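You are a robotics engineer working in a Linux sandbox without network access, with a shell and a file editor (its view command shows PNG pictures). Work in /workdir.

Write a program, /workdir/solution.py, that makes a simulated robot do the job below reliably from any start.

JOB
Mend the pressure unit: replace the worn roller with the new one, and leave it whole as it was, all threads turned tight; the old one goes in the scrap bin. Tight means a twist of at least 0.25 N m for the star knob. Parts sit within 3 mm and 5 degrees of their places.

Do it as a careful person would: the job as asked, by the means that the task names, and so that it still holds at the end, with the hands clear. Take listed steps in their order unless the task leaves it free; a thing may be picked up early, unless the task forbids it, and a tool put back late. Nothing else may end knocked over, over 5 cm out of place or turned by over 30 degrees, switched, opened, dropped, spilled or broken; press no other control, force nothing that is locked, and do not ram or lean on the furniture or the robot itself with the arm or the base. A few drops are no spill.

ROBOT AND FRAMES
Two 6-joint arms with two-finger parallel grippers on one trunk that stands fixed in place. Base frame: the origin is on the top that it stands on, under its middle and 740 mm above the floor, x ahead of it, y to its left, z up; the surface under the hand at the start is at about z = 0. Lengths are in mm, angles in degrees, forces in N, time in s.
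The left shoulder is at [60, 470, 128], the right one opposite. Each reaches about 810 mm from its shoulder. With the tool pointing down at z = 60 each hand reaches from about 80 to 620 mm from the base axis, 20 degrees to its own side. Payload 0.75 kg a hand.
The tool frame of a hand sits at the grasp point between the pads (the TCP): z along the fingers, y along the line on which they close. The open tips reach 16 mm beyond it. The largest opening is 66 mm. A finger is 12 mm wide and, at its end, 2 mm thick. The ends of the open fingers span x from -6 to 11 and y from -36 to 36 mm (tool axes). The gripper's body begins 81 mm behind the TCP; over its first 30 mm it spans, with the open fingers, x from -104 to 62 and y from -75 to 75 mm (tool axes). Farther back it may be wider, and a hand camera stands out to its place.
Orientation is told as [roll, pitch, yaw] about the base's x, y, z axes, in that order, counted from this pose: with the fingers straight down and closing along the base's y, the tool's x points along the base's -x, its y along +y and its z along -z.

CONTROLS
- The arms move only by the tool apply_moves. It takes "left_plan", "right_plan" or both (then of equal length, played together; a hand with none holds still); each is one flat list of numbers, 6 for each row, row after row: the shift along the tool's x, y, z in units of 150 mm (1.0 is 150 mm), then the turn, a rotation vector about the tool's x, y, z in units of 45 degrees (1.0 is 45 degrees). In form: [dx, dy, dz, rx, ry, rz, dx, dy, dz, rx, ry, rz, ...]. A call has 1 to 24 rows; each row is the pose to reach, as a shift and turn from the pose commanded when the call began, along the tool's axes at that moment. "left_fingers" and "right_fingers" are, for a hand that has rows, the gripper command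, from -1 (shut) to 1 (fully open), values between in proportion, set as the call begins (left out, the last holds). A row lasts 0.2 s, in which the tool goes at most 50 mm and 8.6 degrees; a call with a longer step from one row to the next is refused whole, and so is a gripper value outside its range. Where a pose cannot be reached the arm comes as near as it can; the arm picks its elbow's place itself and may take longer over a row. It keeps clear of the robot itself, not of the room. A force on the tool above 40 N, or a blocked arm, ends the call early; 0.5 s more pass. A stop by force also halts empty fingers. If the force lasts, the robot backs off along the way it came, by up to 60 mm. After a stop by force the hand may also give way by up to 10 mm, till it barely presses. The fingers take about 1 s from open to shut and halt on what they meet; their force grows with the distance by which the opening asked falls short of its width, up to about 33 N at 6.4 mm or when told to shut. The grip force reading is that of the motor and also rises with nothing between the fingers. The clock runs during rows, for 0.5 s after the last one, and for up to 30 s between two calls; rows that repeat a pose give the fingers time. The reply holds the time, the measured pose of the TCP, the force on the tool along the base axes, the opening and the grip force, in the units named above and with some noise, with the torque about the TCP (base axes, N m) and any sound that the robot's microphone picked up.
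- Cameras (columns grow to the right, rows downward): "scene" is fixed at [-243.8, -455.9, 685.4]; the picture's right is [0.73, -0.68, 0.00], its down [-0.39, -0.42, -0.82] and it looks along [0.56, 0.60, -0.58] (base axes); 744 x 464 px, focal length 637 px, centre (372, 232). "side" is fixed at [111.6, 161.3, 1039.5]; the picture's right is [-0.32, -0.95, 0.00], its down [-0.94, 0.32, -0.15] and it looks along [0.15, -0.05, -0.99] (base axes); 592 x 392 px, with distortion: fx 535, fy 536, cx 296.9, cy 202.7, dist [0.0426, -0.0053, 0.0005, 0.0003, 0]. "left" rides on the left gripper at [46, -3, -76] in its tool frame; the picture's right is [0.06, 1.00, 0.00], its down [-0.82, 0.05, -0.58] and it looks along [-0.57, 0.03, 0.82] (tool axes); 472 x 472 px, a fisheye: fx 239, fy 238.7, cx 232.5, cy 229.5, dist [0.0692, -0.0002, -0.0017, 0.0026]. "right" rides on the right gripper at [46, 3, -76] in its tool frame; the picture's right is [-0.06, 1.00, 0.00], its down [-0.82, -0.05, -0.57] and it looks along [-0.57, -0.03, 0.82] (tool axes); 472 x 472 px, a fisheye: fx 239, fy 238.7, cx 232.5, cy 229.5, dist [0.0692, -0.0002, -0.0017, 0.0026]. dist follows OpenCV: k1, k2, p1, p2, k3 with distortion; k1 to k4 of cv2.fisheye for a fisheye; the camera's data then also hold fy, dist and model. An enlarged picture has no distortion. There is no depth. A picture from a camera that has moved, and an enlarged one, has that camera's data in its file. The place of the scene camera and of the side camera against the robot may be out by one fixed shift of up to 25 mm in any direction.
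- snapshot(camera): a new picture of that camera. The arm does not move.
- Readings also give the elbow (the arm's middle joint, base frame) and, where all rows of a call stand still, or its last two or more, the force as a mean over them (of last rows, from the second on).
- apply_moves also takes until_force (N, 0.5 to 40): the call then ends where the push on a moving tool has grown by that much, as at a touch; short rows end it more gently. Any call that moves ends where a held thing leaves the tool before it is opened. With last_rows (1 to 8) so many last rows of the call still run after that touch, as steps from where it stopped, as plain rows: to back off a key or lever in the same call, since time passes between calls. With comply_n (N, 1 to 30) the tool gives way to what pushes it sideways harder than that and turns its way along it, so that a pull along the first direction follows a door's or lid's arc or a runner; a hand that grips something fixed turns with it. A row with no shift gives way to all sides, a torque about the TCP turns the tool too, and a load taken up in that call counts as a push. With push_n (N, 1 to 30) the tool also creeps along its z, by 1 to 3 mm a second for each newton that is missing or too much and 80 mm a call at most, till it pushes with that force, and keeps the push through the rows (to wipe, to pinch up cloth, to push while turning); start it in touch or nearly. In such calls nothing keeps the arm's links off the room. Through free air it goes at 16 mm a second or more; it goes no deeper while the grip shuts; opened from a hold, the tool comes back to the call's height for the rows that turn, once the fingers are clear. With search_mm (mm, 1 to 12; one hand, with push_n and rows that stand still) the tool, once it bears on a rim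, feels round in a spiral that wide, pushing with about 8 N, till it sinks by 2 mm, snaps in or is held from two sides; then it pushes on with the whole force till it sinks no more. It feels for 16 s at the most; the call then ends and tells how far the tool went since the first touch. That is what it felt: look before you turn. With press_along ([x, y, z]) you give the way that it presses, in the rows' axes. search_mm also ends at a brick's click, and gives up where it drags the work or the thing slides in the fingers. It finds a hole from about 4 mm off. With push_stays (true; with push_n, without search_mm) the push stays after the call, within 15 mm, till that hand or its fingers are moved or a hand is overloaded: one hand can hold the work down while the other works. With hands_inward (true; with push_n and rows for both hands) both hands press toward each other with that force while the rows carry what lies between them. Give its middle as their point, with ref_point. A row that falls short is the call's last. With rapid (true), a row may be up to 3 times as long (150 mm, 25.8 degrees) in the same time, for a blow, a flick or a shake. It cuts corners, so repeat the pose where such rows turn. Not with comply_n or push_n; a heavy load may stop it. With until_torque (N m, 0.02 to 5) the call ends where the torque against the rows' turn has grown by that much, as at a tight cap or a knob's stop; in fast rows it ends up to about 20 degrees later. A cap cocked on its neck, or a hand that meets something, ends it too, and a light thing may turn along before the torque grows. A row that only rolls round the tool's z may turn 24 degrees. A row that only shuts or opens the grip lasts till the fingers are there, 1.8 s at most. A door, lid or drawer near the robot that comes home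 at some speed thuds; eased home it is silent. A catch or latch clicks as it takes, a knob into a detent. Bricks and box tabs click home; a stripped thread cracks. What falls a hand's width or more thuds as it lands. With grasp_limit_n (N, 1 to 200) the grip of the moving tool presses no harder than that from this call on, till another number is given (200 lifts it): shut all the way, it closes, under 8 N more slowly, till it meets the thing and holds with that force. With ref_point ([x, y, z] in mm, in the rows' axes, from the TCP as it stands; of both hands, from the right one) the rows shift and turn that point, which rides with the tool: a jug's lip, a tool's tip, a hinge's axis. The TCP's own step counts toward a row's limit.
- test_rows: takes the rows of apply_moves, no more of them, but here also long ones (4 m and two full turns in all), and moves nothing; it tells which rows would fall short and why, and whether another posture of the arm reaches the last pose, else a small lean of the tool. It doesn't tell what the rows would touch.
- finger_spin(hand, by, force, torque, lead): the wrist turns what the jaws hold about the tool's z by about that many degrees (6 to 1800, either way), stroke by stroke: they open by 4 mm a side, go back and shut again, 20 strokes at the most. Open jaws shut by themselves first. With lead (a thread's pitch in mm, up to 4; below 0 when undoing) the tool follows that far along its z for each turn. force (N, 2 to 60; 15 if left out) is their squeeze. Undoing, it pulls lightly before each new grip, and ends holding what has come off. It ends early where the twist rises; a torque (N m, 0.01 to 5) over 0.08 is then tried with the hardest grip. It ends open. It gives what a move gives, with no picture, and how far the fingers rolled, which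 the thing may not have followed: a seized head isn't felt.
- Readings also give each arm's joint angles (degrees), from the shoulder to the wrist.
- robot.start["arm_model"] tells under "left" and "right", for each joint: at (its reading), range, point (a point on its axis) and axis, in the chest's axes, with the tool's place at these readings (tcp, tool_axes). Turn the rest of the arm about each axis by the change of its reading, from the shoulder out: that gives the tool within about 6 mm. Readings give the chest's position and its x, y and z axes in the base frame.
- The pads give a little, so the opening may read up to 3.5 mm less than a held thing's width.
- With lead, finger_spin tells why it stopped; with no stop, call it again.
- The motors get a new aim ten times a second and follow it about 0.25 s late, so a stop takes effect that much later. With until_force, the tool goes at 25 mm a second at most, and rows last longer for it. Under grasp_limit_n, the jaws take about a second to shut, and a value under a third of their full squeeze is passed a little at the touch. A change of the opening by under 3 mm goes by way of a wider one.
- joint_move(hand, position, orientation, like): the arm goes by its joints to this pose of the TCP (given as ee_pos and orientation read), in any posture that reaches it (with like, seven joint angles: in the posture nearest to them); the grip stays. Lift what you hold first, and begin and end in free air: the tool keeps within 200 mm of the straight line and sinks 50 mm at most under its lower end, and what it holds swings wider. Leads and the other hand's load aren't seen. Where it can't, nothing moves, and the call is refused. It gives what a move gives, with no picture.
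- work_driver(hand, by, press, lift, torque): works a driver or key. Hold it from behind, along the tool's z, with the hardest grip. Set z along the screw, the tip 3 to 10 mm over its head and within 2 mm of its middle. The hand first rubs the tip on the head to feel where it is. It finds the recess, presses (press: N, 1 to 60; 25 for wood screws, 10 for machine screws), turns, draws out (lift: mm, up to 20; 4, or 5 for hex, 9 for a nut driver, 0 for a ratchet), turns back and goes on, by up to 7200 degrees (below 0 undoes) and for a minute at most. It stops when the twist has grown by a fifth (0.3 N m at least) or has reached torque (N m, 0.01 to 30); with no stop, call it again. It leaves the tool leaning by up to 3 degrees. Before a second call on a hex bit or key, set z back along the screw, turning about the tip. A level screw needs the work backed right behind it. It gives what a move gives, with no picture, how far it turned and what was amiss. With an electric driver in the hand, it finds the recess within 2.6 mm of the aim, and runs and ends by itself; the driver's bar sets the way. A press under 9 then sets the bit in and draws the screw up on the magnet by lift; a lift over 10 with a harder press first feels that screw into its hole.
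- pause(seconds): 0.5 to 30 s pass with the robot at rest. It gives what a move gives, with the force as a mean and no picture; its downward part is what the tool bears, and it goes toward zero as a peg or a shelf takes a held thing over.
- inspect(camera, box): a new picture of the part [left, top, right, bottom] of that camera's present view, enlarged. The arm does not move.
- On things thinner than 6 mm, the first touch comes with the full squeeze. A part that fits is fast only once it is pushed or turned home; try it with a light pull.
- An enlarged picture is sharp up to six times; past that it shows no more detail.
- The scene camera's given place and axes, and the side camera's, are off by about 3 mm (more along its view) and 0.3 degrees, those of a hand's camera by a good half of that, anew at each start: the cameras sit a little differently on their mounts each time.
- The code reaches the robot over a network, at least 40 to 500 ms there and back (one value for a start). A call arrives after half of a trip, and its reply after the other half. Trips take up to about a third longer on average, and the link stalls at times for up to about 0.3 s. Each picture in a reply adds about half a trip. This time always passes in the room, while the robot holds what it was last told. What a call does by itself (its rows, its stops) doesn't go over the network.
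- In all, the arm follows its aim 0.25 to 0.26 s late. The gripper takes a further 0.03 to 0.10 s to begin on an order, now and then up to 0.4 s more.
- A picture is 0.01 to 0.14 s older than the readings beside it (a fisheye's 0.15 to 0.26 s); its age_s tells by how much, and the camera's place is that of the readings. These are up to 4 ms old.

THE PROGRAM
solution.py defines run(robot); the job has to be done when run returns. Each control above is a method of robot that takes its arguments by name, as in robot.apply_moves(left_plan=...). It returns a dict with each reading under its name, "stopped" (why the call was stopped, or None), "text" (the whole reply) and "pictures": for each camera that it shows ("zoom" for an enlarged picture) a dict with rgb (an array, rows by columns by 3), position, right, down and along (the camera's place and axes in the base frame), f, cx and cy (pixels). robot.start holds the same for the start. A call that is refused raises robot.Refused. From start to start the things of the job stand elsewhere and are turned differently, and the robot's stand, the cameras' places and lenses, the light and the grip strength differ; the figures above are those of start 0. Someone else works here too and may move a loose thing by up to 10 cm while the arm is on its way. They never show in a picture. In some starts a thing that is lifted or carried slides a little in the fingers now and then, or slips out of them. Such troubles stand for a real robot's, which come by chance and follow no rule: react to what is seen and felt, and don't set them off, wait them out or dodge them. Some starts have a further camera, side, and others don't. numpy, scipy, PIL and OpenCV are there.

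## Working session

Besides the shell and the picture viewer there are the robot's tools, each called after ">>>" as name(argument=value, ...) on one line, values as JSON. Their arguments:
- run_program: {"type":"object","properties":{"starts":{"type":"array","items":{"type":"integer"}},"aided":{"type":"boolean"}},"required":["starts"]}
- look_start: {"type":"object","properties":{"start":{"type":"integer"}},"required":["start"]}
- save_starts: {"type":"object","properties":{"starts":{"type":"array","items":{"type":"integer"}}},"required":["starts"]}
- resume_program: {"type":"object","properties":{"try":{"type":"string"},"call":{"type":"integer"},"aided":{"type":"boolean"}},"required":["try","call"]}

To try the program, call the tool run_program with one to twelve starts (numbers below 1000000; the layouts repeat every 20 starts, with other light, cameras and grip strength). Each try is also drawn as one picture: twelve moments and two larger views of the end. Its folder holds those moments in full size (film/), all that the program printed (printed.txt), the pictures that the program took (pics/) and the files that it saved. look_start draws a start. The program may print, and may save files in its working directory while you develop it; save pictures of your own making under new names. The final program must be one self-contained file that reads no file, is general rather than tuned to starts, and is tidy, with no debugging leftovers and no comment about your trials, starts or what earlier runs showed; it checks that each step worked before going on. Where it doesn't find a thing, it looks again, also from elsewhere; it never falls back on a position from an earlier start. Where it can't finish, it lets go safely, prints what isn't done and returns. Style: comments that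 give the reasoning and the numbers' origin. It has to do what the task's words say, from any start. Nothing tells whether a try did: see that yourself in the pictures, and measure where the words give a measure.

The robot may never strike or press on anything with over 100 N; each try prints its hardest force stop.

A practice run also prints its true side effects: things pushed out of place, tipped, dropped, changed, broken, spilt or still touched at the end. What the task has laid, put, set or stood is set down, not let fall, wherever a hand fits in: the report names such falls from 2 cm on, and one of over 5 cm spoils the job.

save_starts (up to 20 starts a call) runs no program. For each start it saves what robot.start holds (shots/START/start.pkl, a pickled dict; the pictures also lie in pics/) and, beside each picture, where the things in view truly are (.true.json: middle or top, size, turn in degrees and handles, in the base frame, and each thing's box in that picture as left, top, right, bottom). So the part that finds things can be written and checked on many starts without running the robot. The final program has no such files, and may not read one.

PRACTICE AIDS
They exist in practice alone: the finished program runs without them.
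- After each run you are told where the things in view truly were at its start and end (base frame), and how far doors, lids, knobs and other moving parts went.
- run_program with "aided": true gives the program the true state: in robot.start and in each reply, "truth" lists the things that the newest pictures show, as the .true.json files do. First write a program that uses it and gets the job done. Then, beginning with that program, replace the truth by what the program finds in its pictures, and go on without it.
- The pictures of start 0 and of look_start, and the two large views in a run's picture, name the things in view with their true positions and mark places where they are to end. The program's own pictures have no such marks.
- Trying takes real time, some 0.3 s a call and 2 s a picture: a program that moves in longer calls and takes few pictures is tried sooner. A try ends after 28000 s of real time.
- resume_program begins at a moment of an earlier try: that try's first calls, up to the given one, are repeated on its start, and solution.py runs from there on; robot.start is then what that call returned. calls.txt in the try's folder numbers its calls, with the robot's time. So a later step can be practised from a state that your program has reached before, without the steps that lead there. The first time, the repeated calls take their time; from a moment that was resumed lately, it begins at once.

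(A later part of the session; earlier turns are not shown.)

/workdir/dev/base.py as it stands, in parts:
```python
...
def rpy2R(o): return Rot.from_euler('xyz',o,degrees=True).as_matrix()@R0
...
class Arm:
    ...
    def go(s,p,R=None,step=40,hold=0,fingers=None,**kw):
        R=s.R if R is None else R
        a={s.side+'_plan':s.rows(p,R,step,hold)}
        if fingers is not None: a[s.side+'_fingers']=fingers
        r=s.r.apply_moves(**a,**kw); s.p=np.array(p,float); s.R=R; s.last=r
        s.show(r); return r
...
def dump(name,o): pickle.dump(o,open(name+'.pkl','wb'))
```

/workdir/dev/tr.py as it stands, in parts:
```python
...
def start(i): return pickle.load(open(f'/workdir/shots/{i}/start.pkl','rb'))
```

```bash
cd /workdir; ls runs/002_start0 runs/002_start0/film; ls runs/002_start0/pics | head -20; head -c 9000 runs/002_start0/printed.txt | cut -c1-900; head -5 runs/002_start0/calls.txt | cut -c1-300
```

```text
runs/002_start0:
calls.txt
film
film.png
out.pkl
pics
printed.txt
solution.py

runs/002_start0/film:
00_0s.png
01_5s.png
02_11s.png
03_16s.png
04_22s.png
05_28s.png
06_33s.png
07_38s.png
08_44s.png
09_49s.png
10_55s.png
11_58s.png
000_left.json
000_left.png
000_right.json
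000_right.png
000_scene.json
000_scene.png
000_side.json
000_side.png
002_zoom.json
002_zoom.png
003_zoom.json
003_zoom.png
006_left.json
006_left.png
008_zoom.json
008_zoom.png
011_left.json
011_left.png
012_zoom.json
012_zoom.png
/workdir/runs/002_start0 ['.link', 'solution.py', 'printed.txt', 'pics'] ['Refused', 'start']
[{'name': 'steel roller', 'centre': [330.0, 195.0, 51.0], 'size': [56.0, 56.0, 45.0], 'yaw': -90.0, 'tilt': 0, 'foot_top_z': [28.0, 73.0]}, {'name': 'new roller', 'centre': [259.0, -19.0, 23.0], 'size': [56.0, 56.0, 45.0], 'yaw': -175.0, 'tilt': 0, 'foot_top_z': [0.0, 45.0]}, {'name': 'bridge plate', 'centre': [330.0, 150.0, 79.0], 'size': [128.0, 30.0, 10.0], 'yaw': -90.0, 'tilt': 0, 'foot_top_z': [74.0, 84.0]}, {'name': 'star knob', 'centre': [330.0, 150.0, 96.0], 'size': [42.0, 36.0, 25.0], 'yaw': -90.0, 'tilt': 0, 'foot_top_z': [84.0, 109.0]}, {'name': 'worn roller', 'centre': [330.0, 105.0, 51.0], 'size': [56.0, 56.0, 45.0], 'yaw': -90.0, 'tilt': 0, 'foot_top_z': [28.0, 73.0]}, {'name': 'scrap bin', 'top': [337.0, -182.0, 4.0], 'size': [130.0, 150.0], 'yaw': -108.0}, {'name': 'pressure unit base', 'centre': [330.0, 150.0, 46.0], 'size': [200.0, 96.0, 92.0], 'yaw': -90.0, 'tilt': 0, 
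l t 1.2 cmd [330. 200. 260.] [0. 0. 0.] is [328.6, 203.7, 262.0] [-0.1, -0.1, 0.0] F [-7.6, 7.3, -7.1] T [-0.17, -0.2, -0.03] gap 66.0 0.1 None
time_s: 1.2
left_ee_pos: [328.6, 203.7, 262.0]
left_orientation: [-0.1, -0.1, 0.0]
left_contact_force: [-7.6, 7.3, -7.1]
left_wrist_torque: [-0.17, -0.2, -0.03]
left_finger_gap: 66.0
left_grip_force: 0.1
left_joint angles: [44.8, 4.0, 0.0, 78.6, 0.0, 97.3, 44.7]
left_elbow: [118.6, 413.1, 423.3]
right_ee_pos: [346.1, -77.8, 257.8]
right_orientation: [-0.7, 0.4, 0.0]
right_contact_force: [6.3, 7.8, 6.7]
right_wrist_torque: [-0.15, 0.21, 0.03]
right_finger_gap: 66.3
right_grip_force: 0.0
right_joint angles: [53.9, 31.3, 0.0, 38.4, -0.1, 111.1, 53.8]
right_elbow: [182.6, -305.8, 352.8]
left joints allow a turn about the tool's z of: [220.0, -130.0]
chest position: [0.0, -0.1, 127.9]
chest axes: [[1.0, 0.0, 0.0], [0.0, 1.0, 0.0], [0.0, 0.0, 1.0]]
['stopped', 'text', 'time_s', 'left_ee_pos', 'left_orientation', 'left_contact_force', 'left_wrist_torque', 'left_finger_gap', 'left_grip_force', 'left_joint angles', 'left_elbow', 'right_ee_pos', 'right_orientation', 'right_contact_force', 'right_wrist_torque', 'right_finger_gap', 'right_grip_force', 'right_joint angles', 'right_elbow', "left joints allow a turn about the tool's z of", 'chest position', 'chest axes', 'truth', 'pictures'] []
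2.20 times; it has an f, cx and cy of its own {'position': array([281.9, 199. , 336.8]), 'right': array([-0.0605,  0.9982, -0.0013]), 'down': array([0.8159, 0.0502, 0.576 ]), 'along': array([ 0.5751,  0.0338, -0.8174]), 'f': 524.7, 'cx': 242.2, 'cy': 222.2, 'age_s': 0.203, 'rgb': (472, 472, 3)}
1.92 times; it has an f, cx and cy of its own {'position': array([281.9, 198.9, 336.9]), 'right': array([-0.0605,  0.9982, -0.0014]), 'down': array([0.8158, 0.0502, 0.5761]), 'along': array([ 0.5752,  0.0337, -0.8173]), 'f': 459.7, 'cx': 242.5, 'cy': -5.6, 'age_s': 0.201, 'rgb': (472, 472, 3)}
l t 3.5 cmd [330. 150. 260.] [0. 0. 0.] is [330.5, 153.3, 260.7] [0.0, -0.1, 0.1] F [-8.1, 9.4, -8.0] T [-0.23, -0.17, -0.02] gap 66.0 0.0 None
l t 5.0 cmd [330. 150. 260.] [0. 0. 0.] is [330.8, 152.3, 261.4] [-0.1, -0.1, 0.0] F [-7.5, 9.1, -7.5] T [-0.23, -0.18, -0.03] gap 66.0 0.0 None
l t 7.4 cmd [330. 150. 200.] [0. 0. 0.] is [331.3, 150.7, 197.8] [0.6, 0.4, -0.1] F [6.6, -6.3, 5.0] T [0.2, 0.16, -0.01] gap 66.0 0.1 None
l t 8.8 cmd [330. 150. 200.] [0. 0. 0.] is [331.3, 150.7, 196.3] [0.6, 0.5, -0.1] F [6.1, -6.4, 4.4] T [0.23, 0.21, 0.0] gap 66.0 0.0 None
l t 10.9 cmd [330. 150. 160.] [0. 0. 0.] is [332.1, 149.4, 166.9] [-0.3, -0.3, -0.1] F [1.4, -2.0, 3.9] T [0.17, 0.19, 0.0] gap 66.0 0.0 None
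l t 12.5 cmd [330. 150. 160.] [0. 0. 0.] is [332.0, 149.6, 165.3] [-0.3, -0.3, -0.1] F [1.0, -2.7, 4.8] T [0.23, 0.19, 0.03] gap 66.0 0.1 None
l t 14.7 cmd [330. 150. 140.] [0. 0. 0.] is [331.4, 150.1, 146.3] [-0.4, -0.4, -0.1] F [2.1, -1.4, 5.3] T [0.15, 0.18, -0.03] gap 66.0 0.1 None
l t 16.2 cmd [330. 150. 140.] [0. 0. 0.] is [331.5, 150.5, 145.2] [-0.3, -0.3, -0.1] F [0.9, -2.3, 5.4] T [0.24, 0.19, -0.01] gap 66.0 0.1 None
l t 18.4 cmd [280. 150. 140.] [0. 0. 0.] is [283.5, 149.5, 132.3] [1.1, 0.7, 0.1] F [7.1, -9.7, 1.8] T [0.19, 0.17, -0.01] gap 66.0 0.0 None
l t 20.0 cmd [280. 150. 140.] [0. 0. 0.] is [282.0, 149.5, 132.0] [1.0, 0.6, 0.0] F [7.2, -8.5, 0.7] T [0.12, 0.14, 0.02] gap 66.0 0.1 None
l t 22.4 cmd [230. 150. 100.] [0. 0. 0.] is [233.7, 149.8, 93.1] [1.1, 0.5, 0.1] F [5.5, -10.1, -0.3] T [0.2, 0.14, 0.0] gap 66.0 0.0 None
l t 23.9 cmd [230. 150. 100.] [0. 0. 0.] is [232.2, 149.9, 92.6] [1.1, 0.4, 0.1] F [6.4, -8.9, 0.5] T [0.17, 0.16, 0.02] gap 66.0 0.1 None
1.84 times; it has an f, cx and cy of its own ['stopped', 'text', '1.84 times; it has an f, cx and cy of its own', 'truth', 'pictures']
l t 26.5 cmd [230. 150. 200.] [0. 0. 0.] is [230.8, 149.3, 187.2] [1.5, 0.5, 0.1] F [-0.2, 0.3, -6.2] T [-0.21, -0.11, -0.01] gap 66.0 0.1 None
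l t 27.6 cmd [231. 150. 200.] [0. 0. 0.] is [230.7, 148.9, 189.0] [1.4, 0.5, 0.1] F [-0.1, 0.3, -7.4] T [-0.26, -0.1, 0.02] gap 66.0 0.0 None
l t 28.7 cmd [232. 150. 200.] [0. 0. 0.] is [230.8, 149.0, 189.5] [1.4, 0.5, 0.1] F [-0.4, 0.3, -6.5] T [-0.27, -0.12, 0.0] gap 66.0 0.1 None
l t 29.8 cmd [233. 150. 200.] [0. 0. 0.] is [232.2, 150.0, 189.7] [1.4, 0.5, 0.1] F [-0.8, 0.4, -6.5] T [-0.22, -0.1, 0.04] gap 66.0 0.1 None
l t 30.9 cmd [234. 150. 200.] [0. 0. 0.] is [233.0, 149.7, 190.7] [1.3, 0.4, 0.1] F [-2.0, 2.0, -5.3] T [-0.32, -0.1, 0.04] gap 66.0 0.0 None
l t 32.0 cmd [235. 150. 200.] [0. 0. 0.] is [233.8, 149.7, 191.3] [1.2, 0.4, 0.1] F [-1.9, 2.7, -6.2] T [-0.17, -0.09, 0.04] gap 66.0 0.1 None
l t 33.1 cmd [236. 150. 200.] [0. 0. 0.] is [234.5, 150.1, 191.8] [1.1, 0.4, 0.1] F [-2.2, 2.0, -5.0] T [-0.19, -0.04, 0.01] gap 66.0 0.1 None
l t 34.2 cmd [235. 150. 200.] [0. 0. 0.] is [234.7, 150.1, 192.3] [1.1, 0.3, 0.1] F [-1.0, 0.8, -4.8] T [-0.22, -0.08, 0.01] gap 66.0 0.1 None
l t 35.3 cmd [234. 150. 200.] [0. 0. 0.] is [235.0, 149.7, 192.6] [1.0, 0.3, 0.1] F [1.2, -0.1, -3.7] T [-0.25, -0.14, -0.06] gap 66.0 0.0 None
l t 36.4 cmd [233. 150. 200.] [0. 0. 0.] is [235.0, 149.6, 193.0] [1.0, 0.3, 0.1] F [1.4, 0.2, -5.6] T [-0.25, -0.16, -0.05] gap 66.0 0.1 None
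l t 37.4 cmd [232. 150. 200.] [0. 0. 0.] is [233.5, 149.0, 193.1] [1.0, 0.3, 0.1] F [2.2, -3.3, -2.0] T [-0.12, -0.05, -0.02] gap 66.0 0.1 None
l t 38.4 cmd [231. 150. 200.] [0. 0. 0.] is [233.1, 148.8, 193.3] [0.9, 0.2, 0.1] F [2.8, -4.6, -0.4] T [0.03, 0.0, -0.01] gap 66.0 0.1 None
l t 39.5 cmd [230. 150. 200.] [0. 0. 0.] is [232.3, 148.8, 193.2] [0.9, 0.2, 0.1] F [4.0, -6.6, -0.9] T [-0.12, -0.04, -0.04] gap 66.0 0.1 None
l t 40.6 cmd [229. 150. 200.] [0. 0. 0.] is [232.2, 148.9, 193.2] [0.9, 0.2, 0.1] F [4.7, -7.6, 0.2] T [-0.13, -0.07, -0.04] gap 66.0 0.1 None
l t 41.9 cmd [228. 150. 200.] [0. 0. 0.] is [231.3, 148.7, 193.9] [0.9, 0.2, 0.1] F [6.4, -8.3, 1.8] T [-0.13, -0.06, -0.01] gap 66.0 0.0 None
l t 42.9 cmd [230. 150. 201.] [0. 0. 0.] is [231.0, 149.1, 193.9] [1.0, 0.3, 0.1] F [1.0, -3.7, -3.1] T [-0.25, -0.15, 0.01] gap 66.0 0.1 None
l t 44.0 cmd [230. 150. 202.] [0. 0. 0.] is [230.7, 149.7, 194.2] [1.2, 0.3, 0.1] F [0.6, -1.6, -4.0] T [-0.28, -0.14, -0.01] gap 66.0 0.1 None
l t 45.1 cmd [230. 150. 203.] [0. 0. 0.] is [230.2, 150.2, 194.5] [1.3, 0.4, 0.1] F [-1.1, 1.4, -6.1] T [-0.28, -0.13, 0.02] gap 66.0 0.0 None
l t 46.1 cmd [230. 150. 204.] [0. 0. 0.] is [230.2, 150.1, 195.0] [1.3, 0.4, 0.1] F [-0.1, 0.9, -5.8] T [-0.28, -0.14, -0.03] gap 66.0 0.0 None
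l t 47.2 cmd [230. 150. 205.] [0. 0. 0.] is [230.5, 150.5, 195.3] [1.3, 0.4, 0.1] F [-0.7, 0.0, -5.3] T [-0.27, -0.16, 0.01] gap 66.0 0.0 None
l t 48.3 cmd [230. 150. 206.] [0. 0. 0.] is [230.0, 150.9, 196.1] [1.4, 0.5, 0.1] F [0.3, 1.5, -7.0] T [-0.32, -0.13, 0.0] gap 66.0 0.1 None
l t 49.4 cmd [230. 150. 205.] [0. 0. 0.] is [230.1, 150.7, 196.6] [1.3, 0.4, 0.1] F [-1.0, -0.3, -6.0] T [-0.24, -0.1, 0.02] gap 66.0 0.0 None
l t 50.4 cmd [230. 150. 204.] [0. 0. 0.] is [230.2, 150.6, 197.1] [1.3, 0.4, 0.1] F [0.5, -0.5, -3.6] T [0.08, 0.06, 0.03] gap 66.0 0.0 None
l t 51.8 cmd [230. 150. 203.] [0. 0. 0.] is [230.3, 150.3, 197.4] [1.2, 0.4, 0.1] F [3.2, -4.5, 0.5] T [0.26, 0.17, -0.02] gap 66.0 0.1 None
l t 52.9 cmd [230. 150. 202.] [0. 0. 0.] is [230.7, 149.5, 197.5] [1.0, 0.2, 0.1] F [3.4, -8.4, 2.4] T [0.26, 0.19, 0.04] gap 66.0 0.1 None
l t 54.1 cmd [230. 150. 201.] [0. 0. 0.] is [230.8, 149.2, 197.4] [0.9, 0.2, 0.1] F [3.5, -6.6, 3.1] T [0.28, 0.14, -0.04] gap 66.0 0.1 None
l t 55.2 cmd [230. 150. 200.] [0. 0. 0.] is [230.9, 148.9, 197.1] [0.7, 0.1, 0.0] F [3.5,
1 1.2 s apply_moves
2 1.6 s inspect
3 2.1 s inspect
4 3.5 s apply_moves
5 5.0 s apply_moves
```

```bash
cd /workdir; cat > dev/sheet.py <<'E'
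import sys, cv2, numpy as np, os
# usage: sheet.py out cols size files...
out,cols,size=sys.argv[1],int(sys.argv[2]),int(sys.argv[3]); fs=sys.argv[4:]
ims=[]
for f in fs:
    im=cv2.imread(f); s=size/max(im.shape[:2]); im=cv2.resize(im,None,fx=s,fy=s,interpolation=cv2.INTER_CUBIC if s>1 else cv2.INTER_AREA)
    cv2.putText(im,os.path.basename(f)[:-4],(3,14),0,0.5,(0,255,255),1)
    ims.append(im)
H=max(i.shape[0] for i in ims); W=max(i.shape[1] for i in ims)
ims=[cv2.copyMakeBorder(i,0,H-i.shape[0],0,W-i.shape[1],0) for i in ims]
while len(ims)%cols: ims.append(ims[0]*0)
cv2.imwrite('/workdir/view/'+out+'.png',np.vstack([np.hstack(ims[r:r+cols]) for r in range(0,len(ims),cols)]))
E
cd runs/002_start0/pics; ls *.png; python3 ../../../dev/sheet.py a 4 472 $(ls *.png | grep -v ^000)
```

```text
000_left.png
000_right.png
000_scene.png
000_side.png
002_zoom.png
003_zoom.png
006_left.png
008_zoom.png
011_left.png
012_zoom.png
016_left.png
017_zoom.png
021_left.png
022_zoom.png
025_left.png
026_zoom.png
030_left.png
031_zoom.png
```

View /workdir/view/a.png

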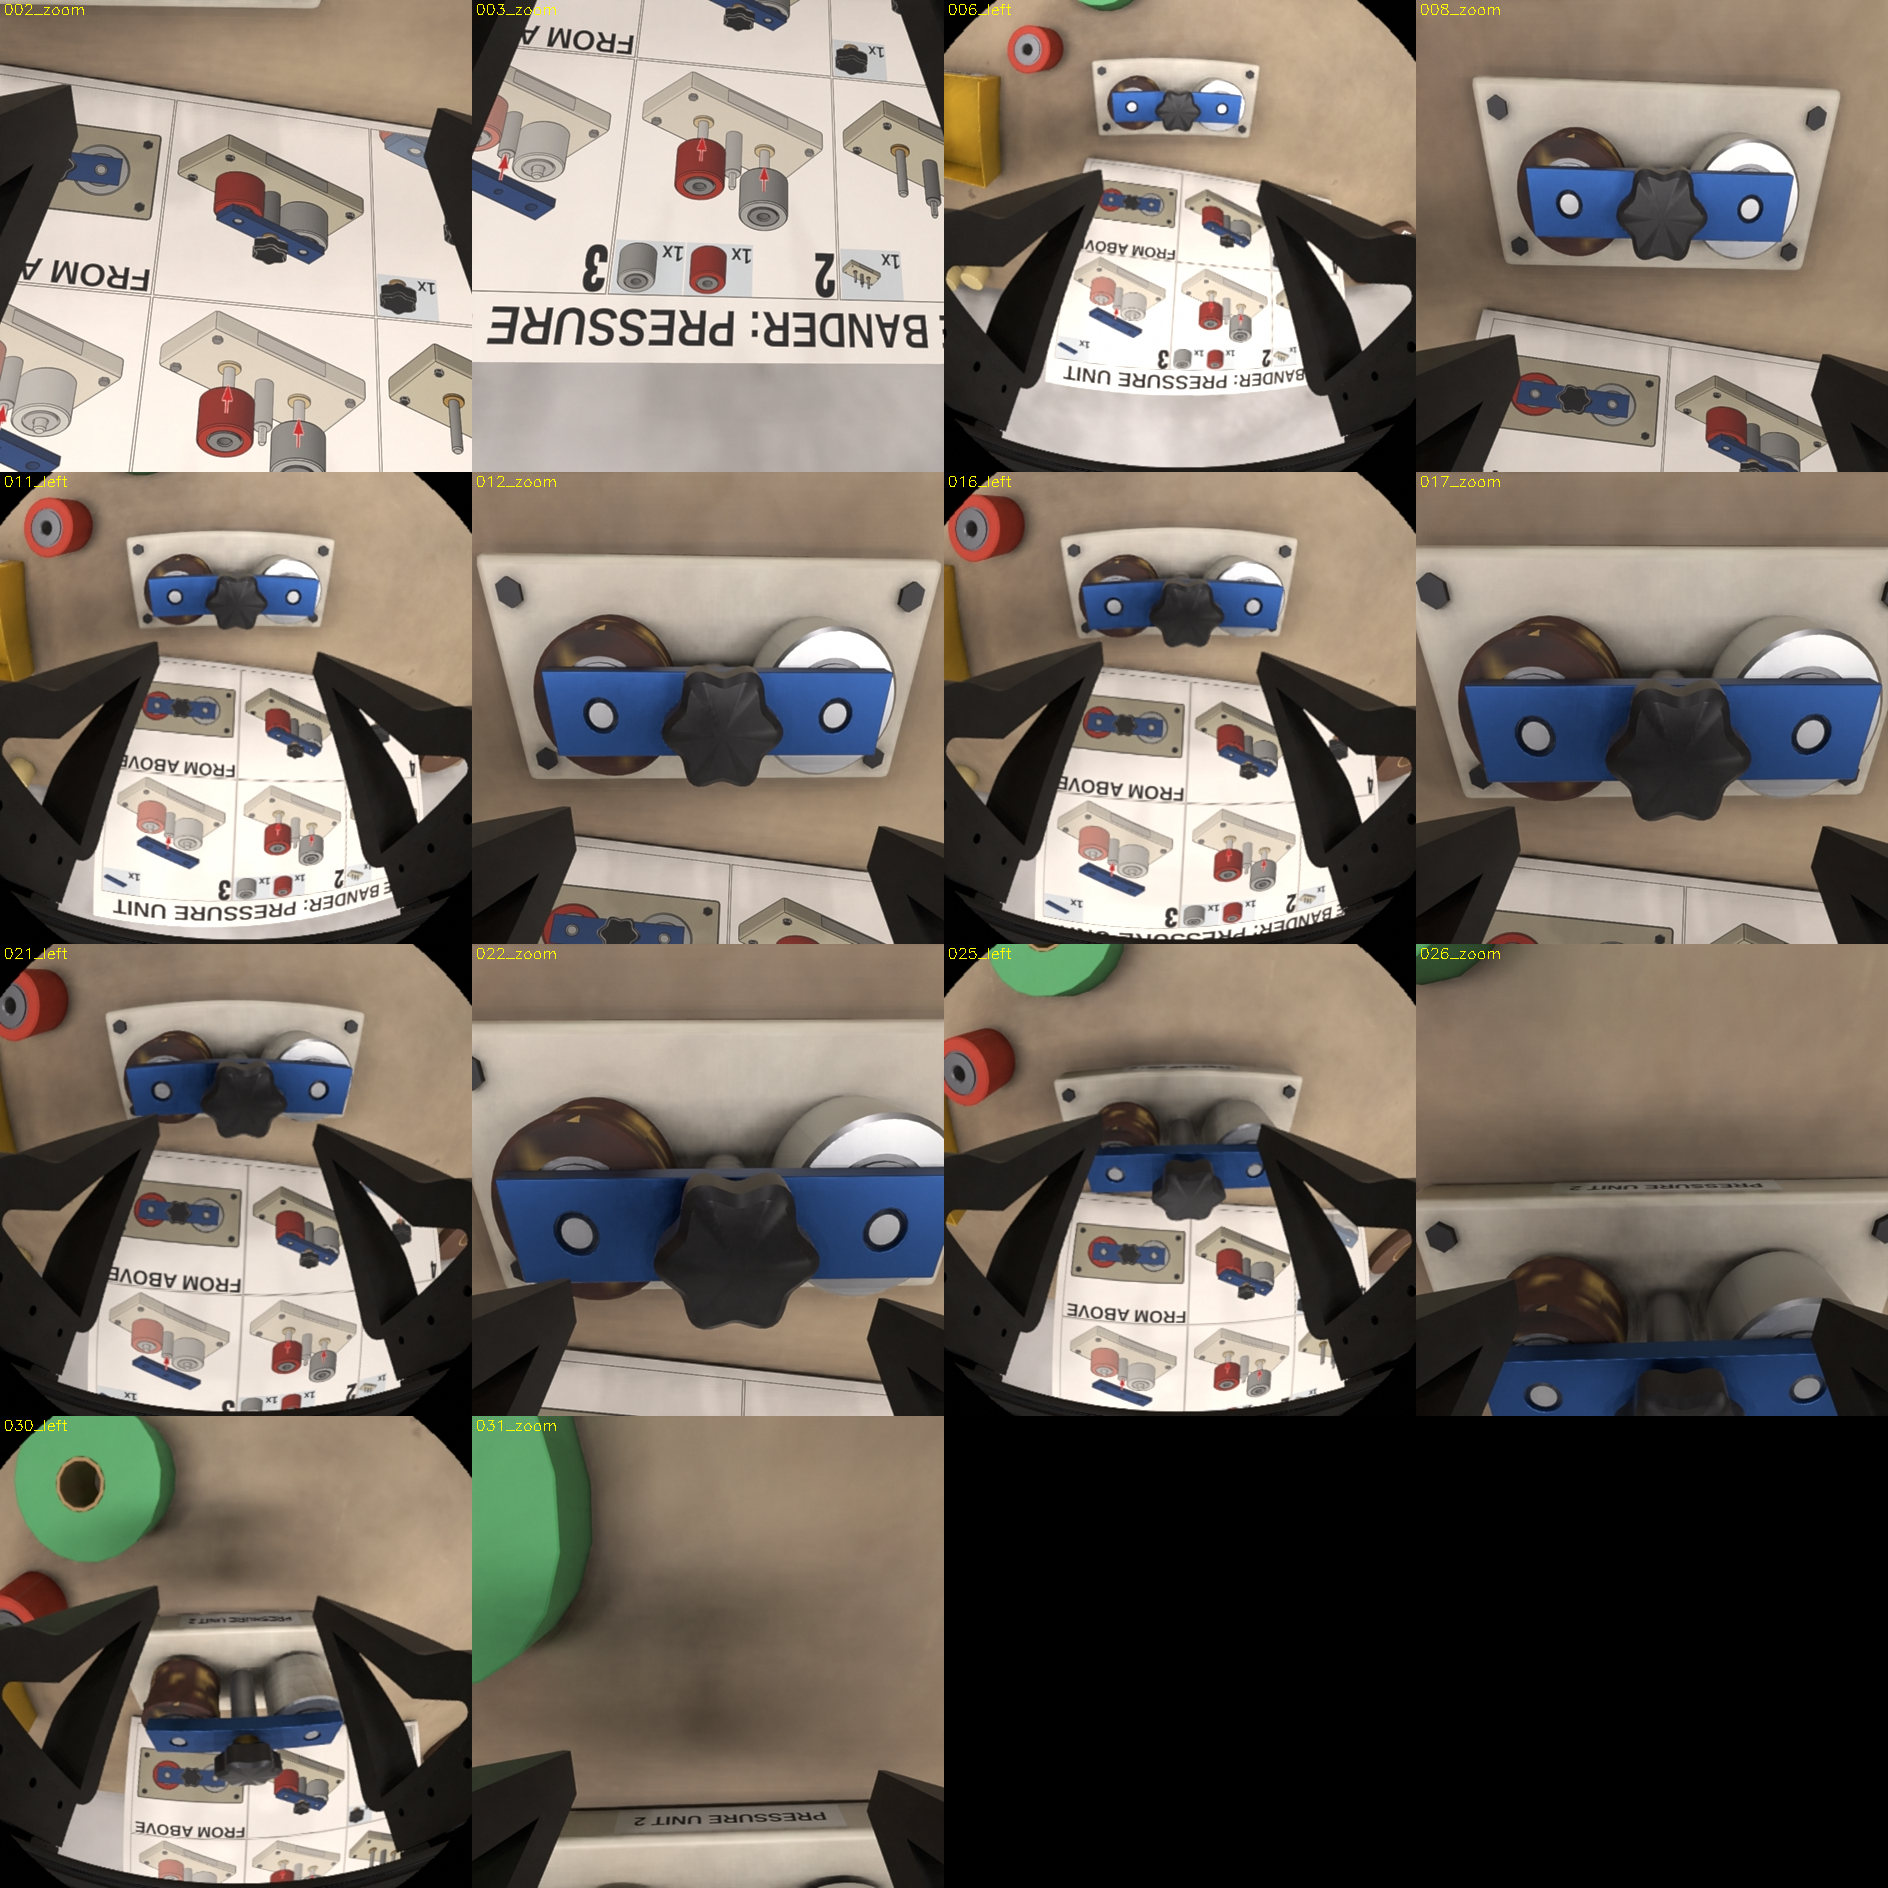

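```bash
cd /workdir; cat > dev/cam.py <<'E'
import numpy as np, cv2
from scipy.spatial.transform import Rotation as Rot
def proj(pic,Pc):
    Pc=np.atleast_2d(Pc); fx=pic['f']; fy=pic.get('fy',fx)
    if pic.get('model')=='fisheye':
        r=np.hypot(Pc[:,0],Pc[:,1]); th=np.arctan2(r,Pc[:,2]); k=pic['dist']
        td=th*(1+k[0]*th**2+k[1]*th**4+k[2]*th**6+k[3]*th**8); s=td/np.maximum(r,1e-9)
    else: s=1/Pc[:,2]
    return np.c_[fx*Pc[:,0]*s+pic['cx'],fy*Pc[:,1]*s+pic['cy']]
def ray(pic,uv):
    uv=np.atleast_2d(uv).astype(float); x=(uv[:,0]-pic['cx'])/pic['f']; y=(uv[:,1]-pic['cy'])/pic.get('fy',pic['f'])
    if pic.get('model')=='fisheye':
        td=np.hypot(x,y); th=td.copy(); k=pic['dist']
        for _ in range(12): th=td/(1+k[0]*th**2+k[1]*th**4+k[2]*th**6+k[3]*th**8)
        s=np.sin(th)/np.maximum(td,1e-9); return np.c_[x*s,y*s,np.cos(th)]
    d=np.c_[x,y,np.ones(len(x))]; return d/np.linalg.norm(d,axis=1)[:,None]
def pose(pic):
    R=np.c_[pic['right'],pic['down'],pic['along']]; return Rot.from_matrix(R).as_matrix(),np.array(pic['position'],float)
E
cat > dev/a1.py <<'E'
import pickle; from cam import *
out=pickle.load(open('../runs/002_start0/out.pkl','rb'))
z=out[5]['pictures']['zoom']; print({k:v for k,v in z.items() if k!='rgb'})
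im=z['rgb'][...,::-1]
a=cv2.resize(im[60:330],None,fx=3.5,fy=3.5,interpolation=cv2.INTER_CUBIC)
b=cv2.resize(out[12]['pictures']['left']['rgb'][170:380,100:375,::-1],None,fx=6,fy=6,interpolation=cv2.INTER_CUBIC)
cv2.imwrite('../view/a.png',a); cv2.imwrite('../view/b.png',b)
E
cd dev; python3 a1.py
```

```text
{'position': array([285. , 146.3, 271.2]), 'right': array([-0.0591,  0.9982,  0.0116]), 'down': array([0.8218, 0.042 , 0.5682]), 'along': array([ 0.5667,  0.0431, -0.8229]), 'f': 440.8, 'cx': 242.4, 'cy': 450.0, 'age_s': 0.2}
```

View /workdir/view/a.png

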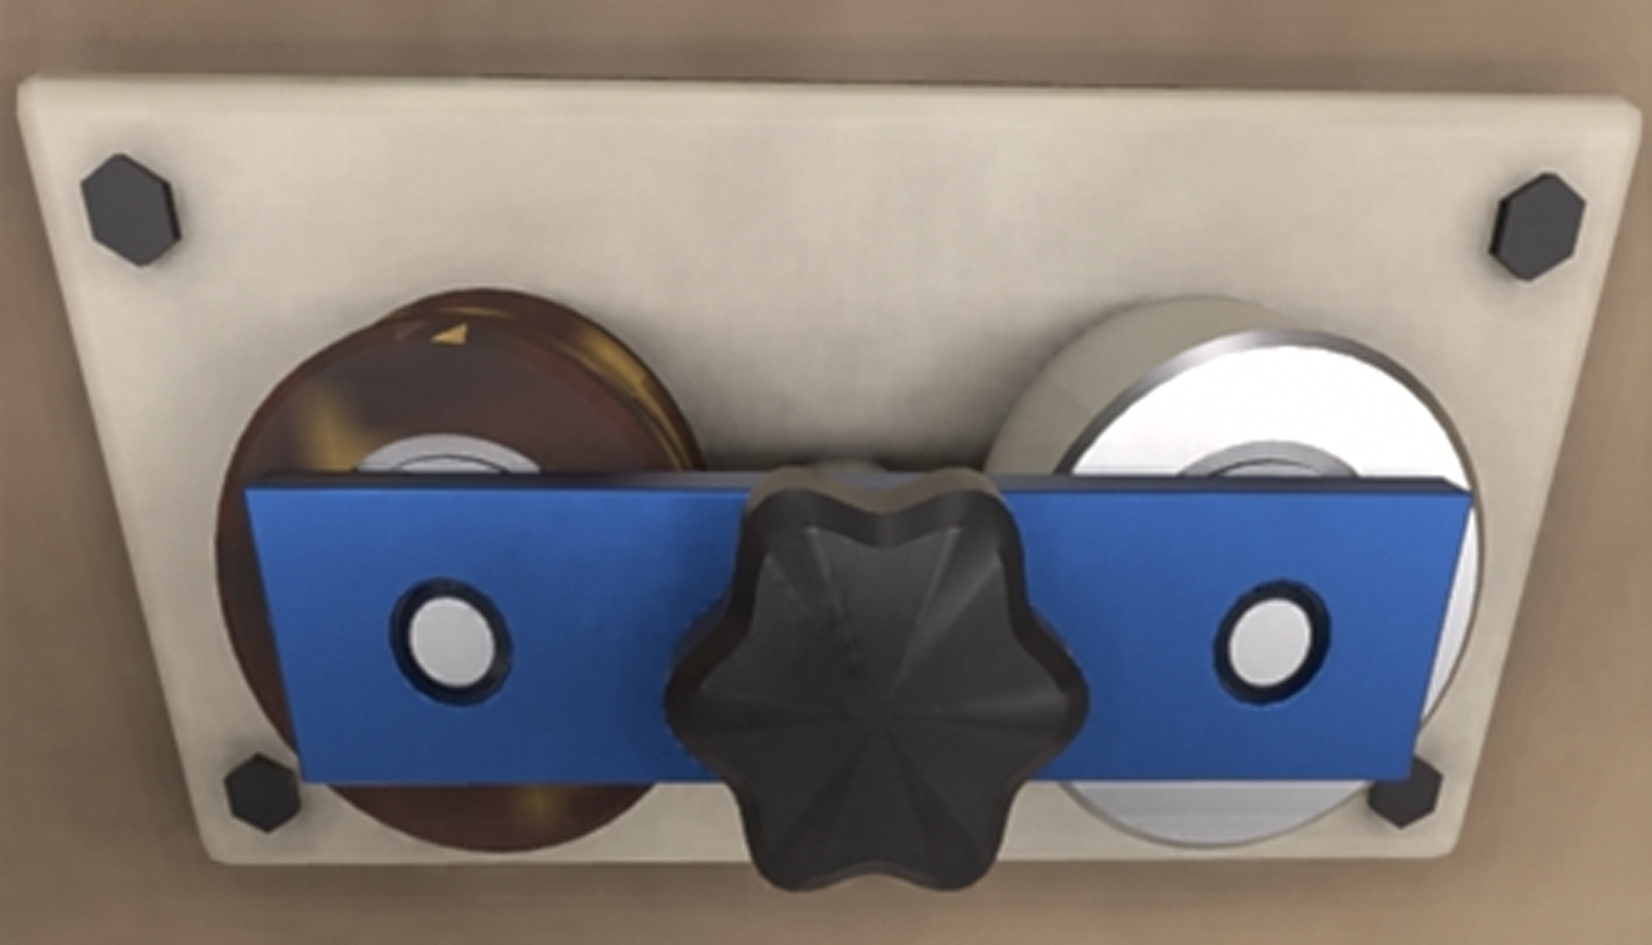

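```bash
cd /workdir; cat dev/base.py - > solution.py <<'E'
def run(robot):
    L=Arm(robot,'left'); Rr=Arm(robot,'right')
    U=np.array([t for t in robot.start['truth'] if t['name']=='pressure unit base'][0]['centre'])*[1,1,0]
    out=[]
    Rr.go([300,-250,260])
    def shot(A,p,o):
        A.go(U+p,rpy2R(o)); r=A.go(U+p,hold=1)
        z=robot.snapshot(camera=A.side); out.append((A.side,A.p.copy(),A.R.copy(),r,z))
    for p,o in (([30,0,240],[0,0,0]),([30,0,190],[0,0,0]),([30,0,150],[0,0,0]),([30,0,190],[0,0,0]),([30,-30,190],[0,0,0]),([30,0,190],[0,0,0]),([30,30,190],[0,0,0]),([30,0,190],[0,0,0]),
                ([-30,0,190],[0,0,0]),([-60,0,150],[0,0,0]),([0,0,190],[0,10,0]),([0,0,190],[0,0,-45]),([0,0,190],[0,0,-90]),([0,30,190],[0,0,-90]),([0,60,190],[0,0,-90]),([0,100,150],[0,0,-90]),([0,30,150],[0,0,-90]),([0,0,150],[0,0,-90]),([0,-45,150],[0,0,-90]),
                ([0,0,190],[0,0,45]),([0,0,190],[0,0,90]),([0,-45,190],[0,0,90]),([0,-45,130],[0,0,90]),([0,-90,130],[0,0,90]),([0,-45,130],[0,0,90]),([0,-45,130],[4,0,90]),([0,-45,130],[0,0,90]),([0,-45,130],[-4,0,90]),([0,-45,130],[0,0,90]),([0,-45,130],[0,4,90]),([0,-45,130],[0,0,90]),([0,-45,130],[0,-4,90]),([0,-45,130],[0,0,90])):
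        shot(L,p,o)
    L.go(U+[0,0,220]); L.go([250,330,220],rpy2R([0,0,0]))
    Rr.go(U+[-30,-150,200],rpy2R([0,0,65]))
    for p,o in (([-30,-150,200],[0,0,65]),([-20,-110,150],[0,0,65]),([0,-45,170],[0,-30,65]),([0,-45,130],[0,-30,65]),([0,-45,130],[0,-25,65]),([0,-45,130],[0,-20,65]),([0,-45,130],[0,-15,65])):
        shot(Rr,p,o)
    print(out[-1][-1]['text'])
    dump('out',out)
E
```

```text
(no output)
```

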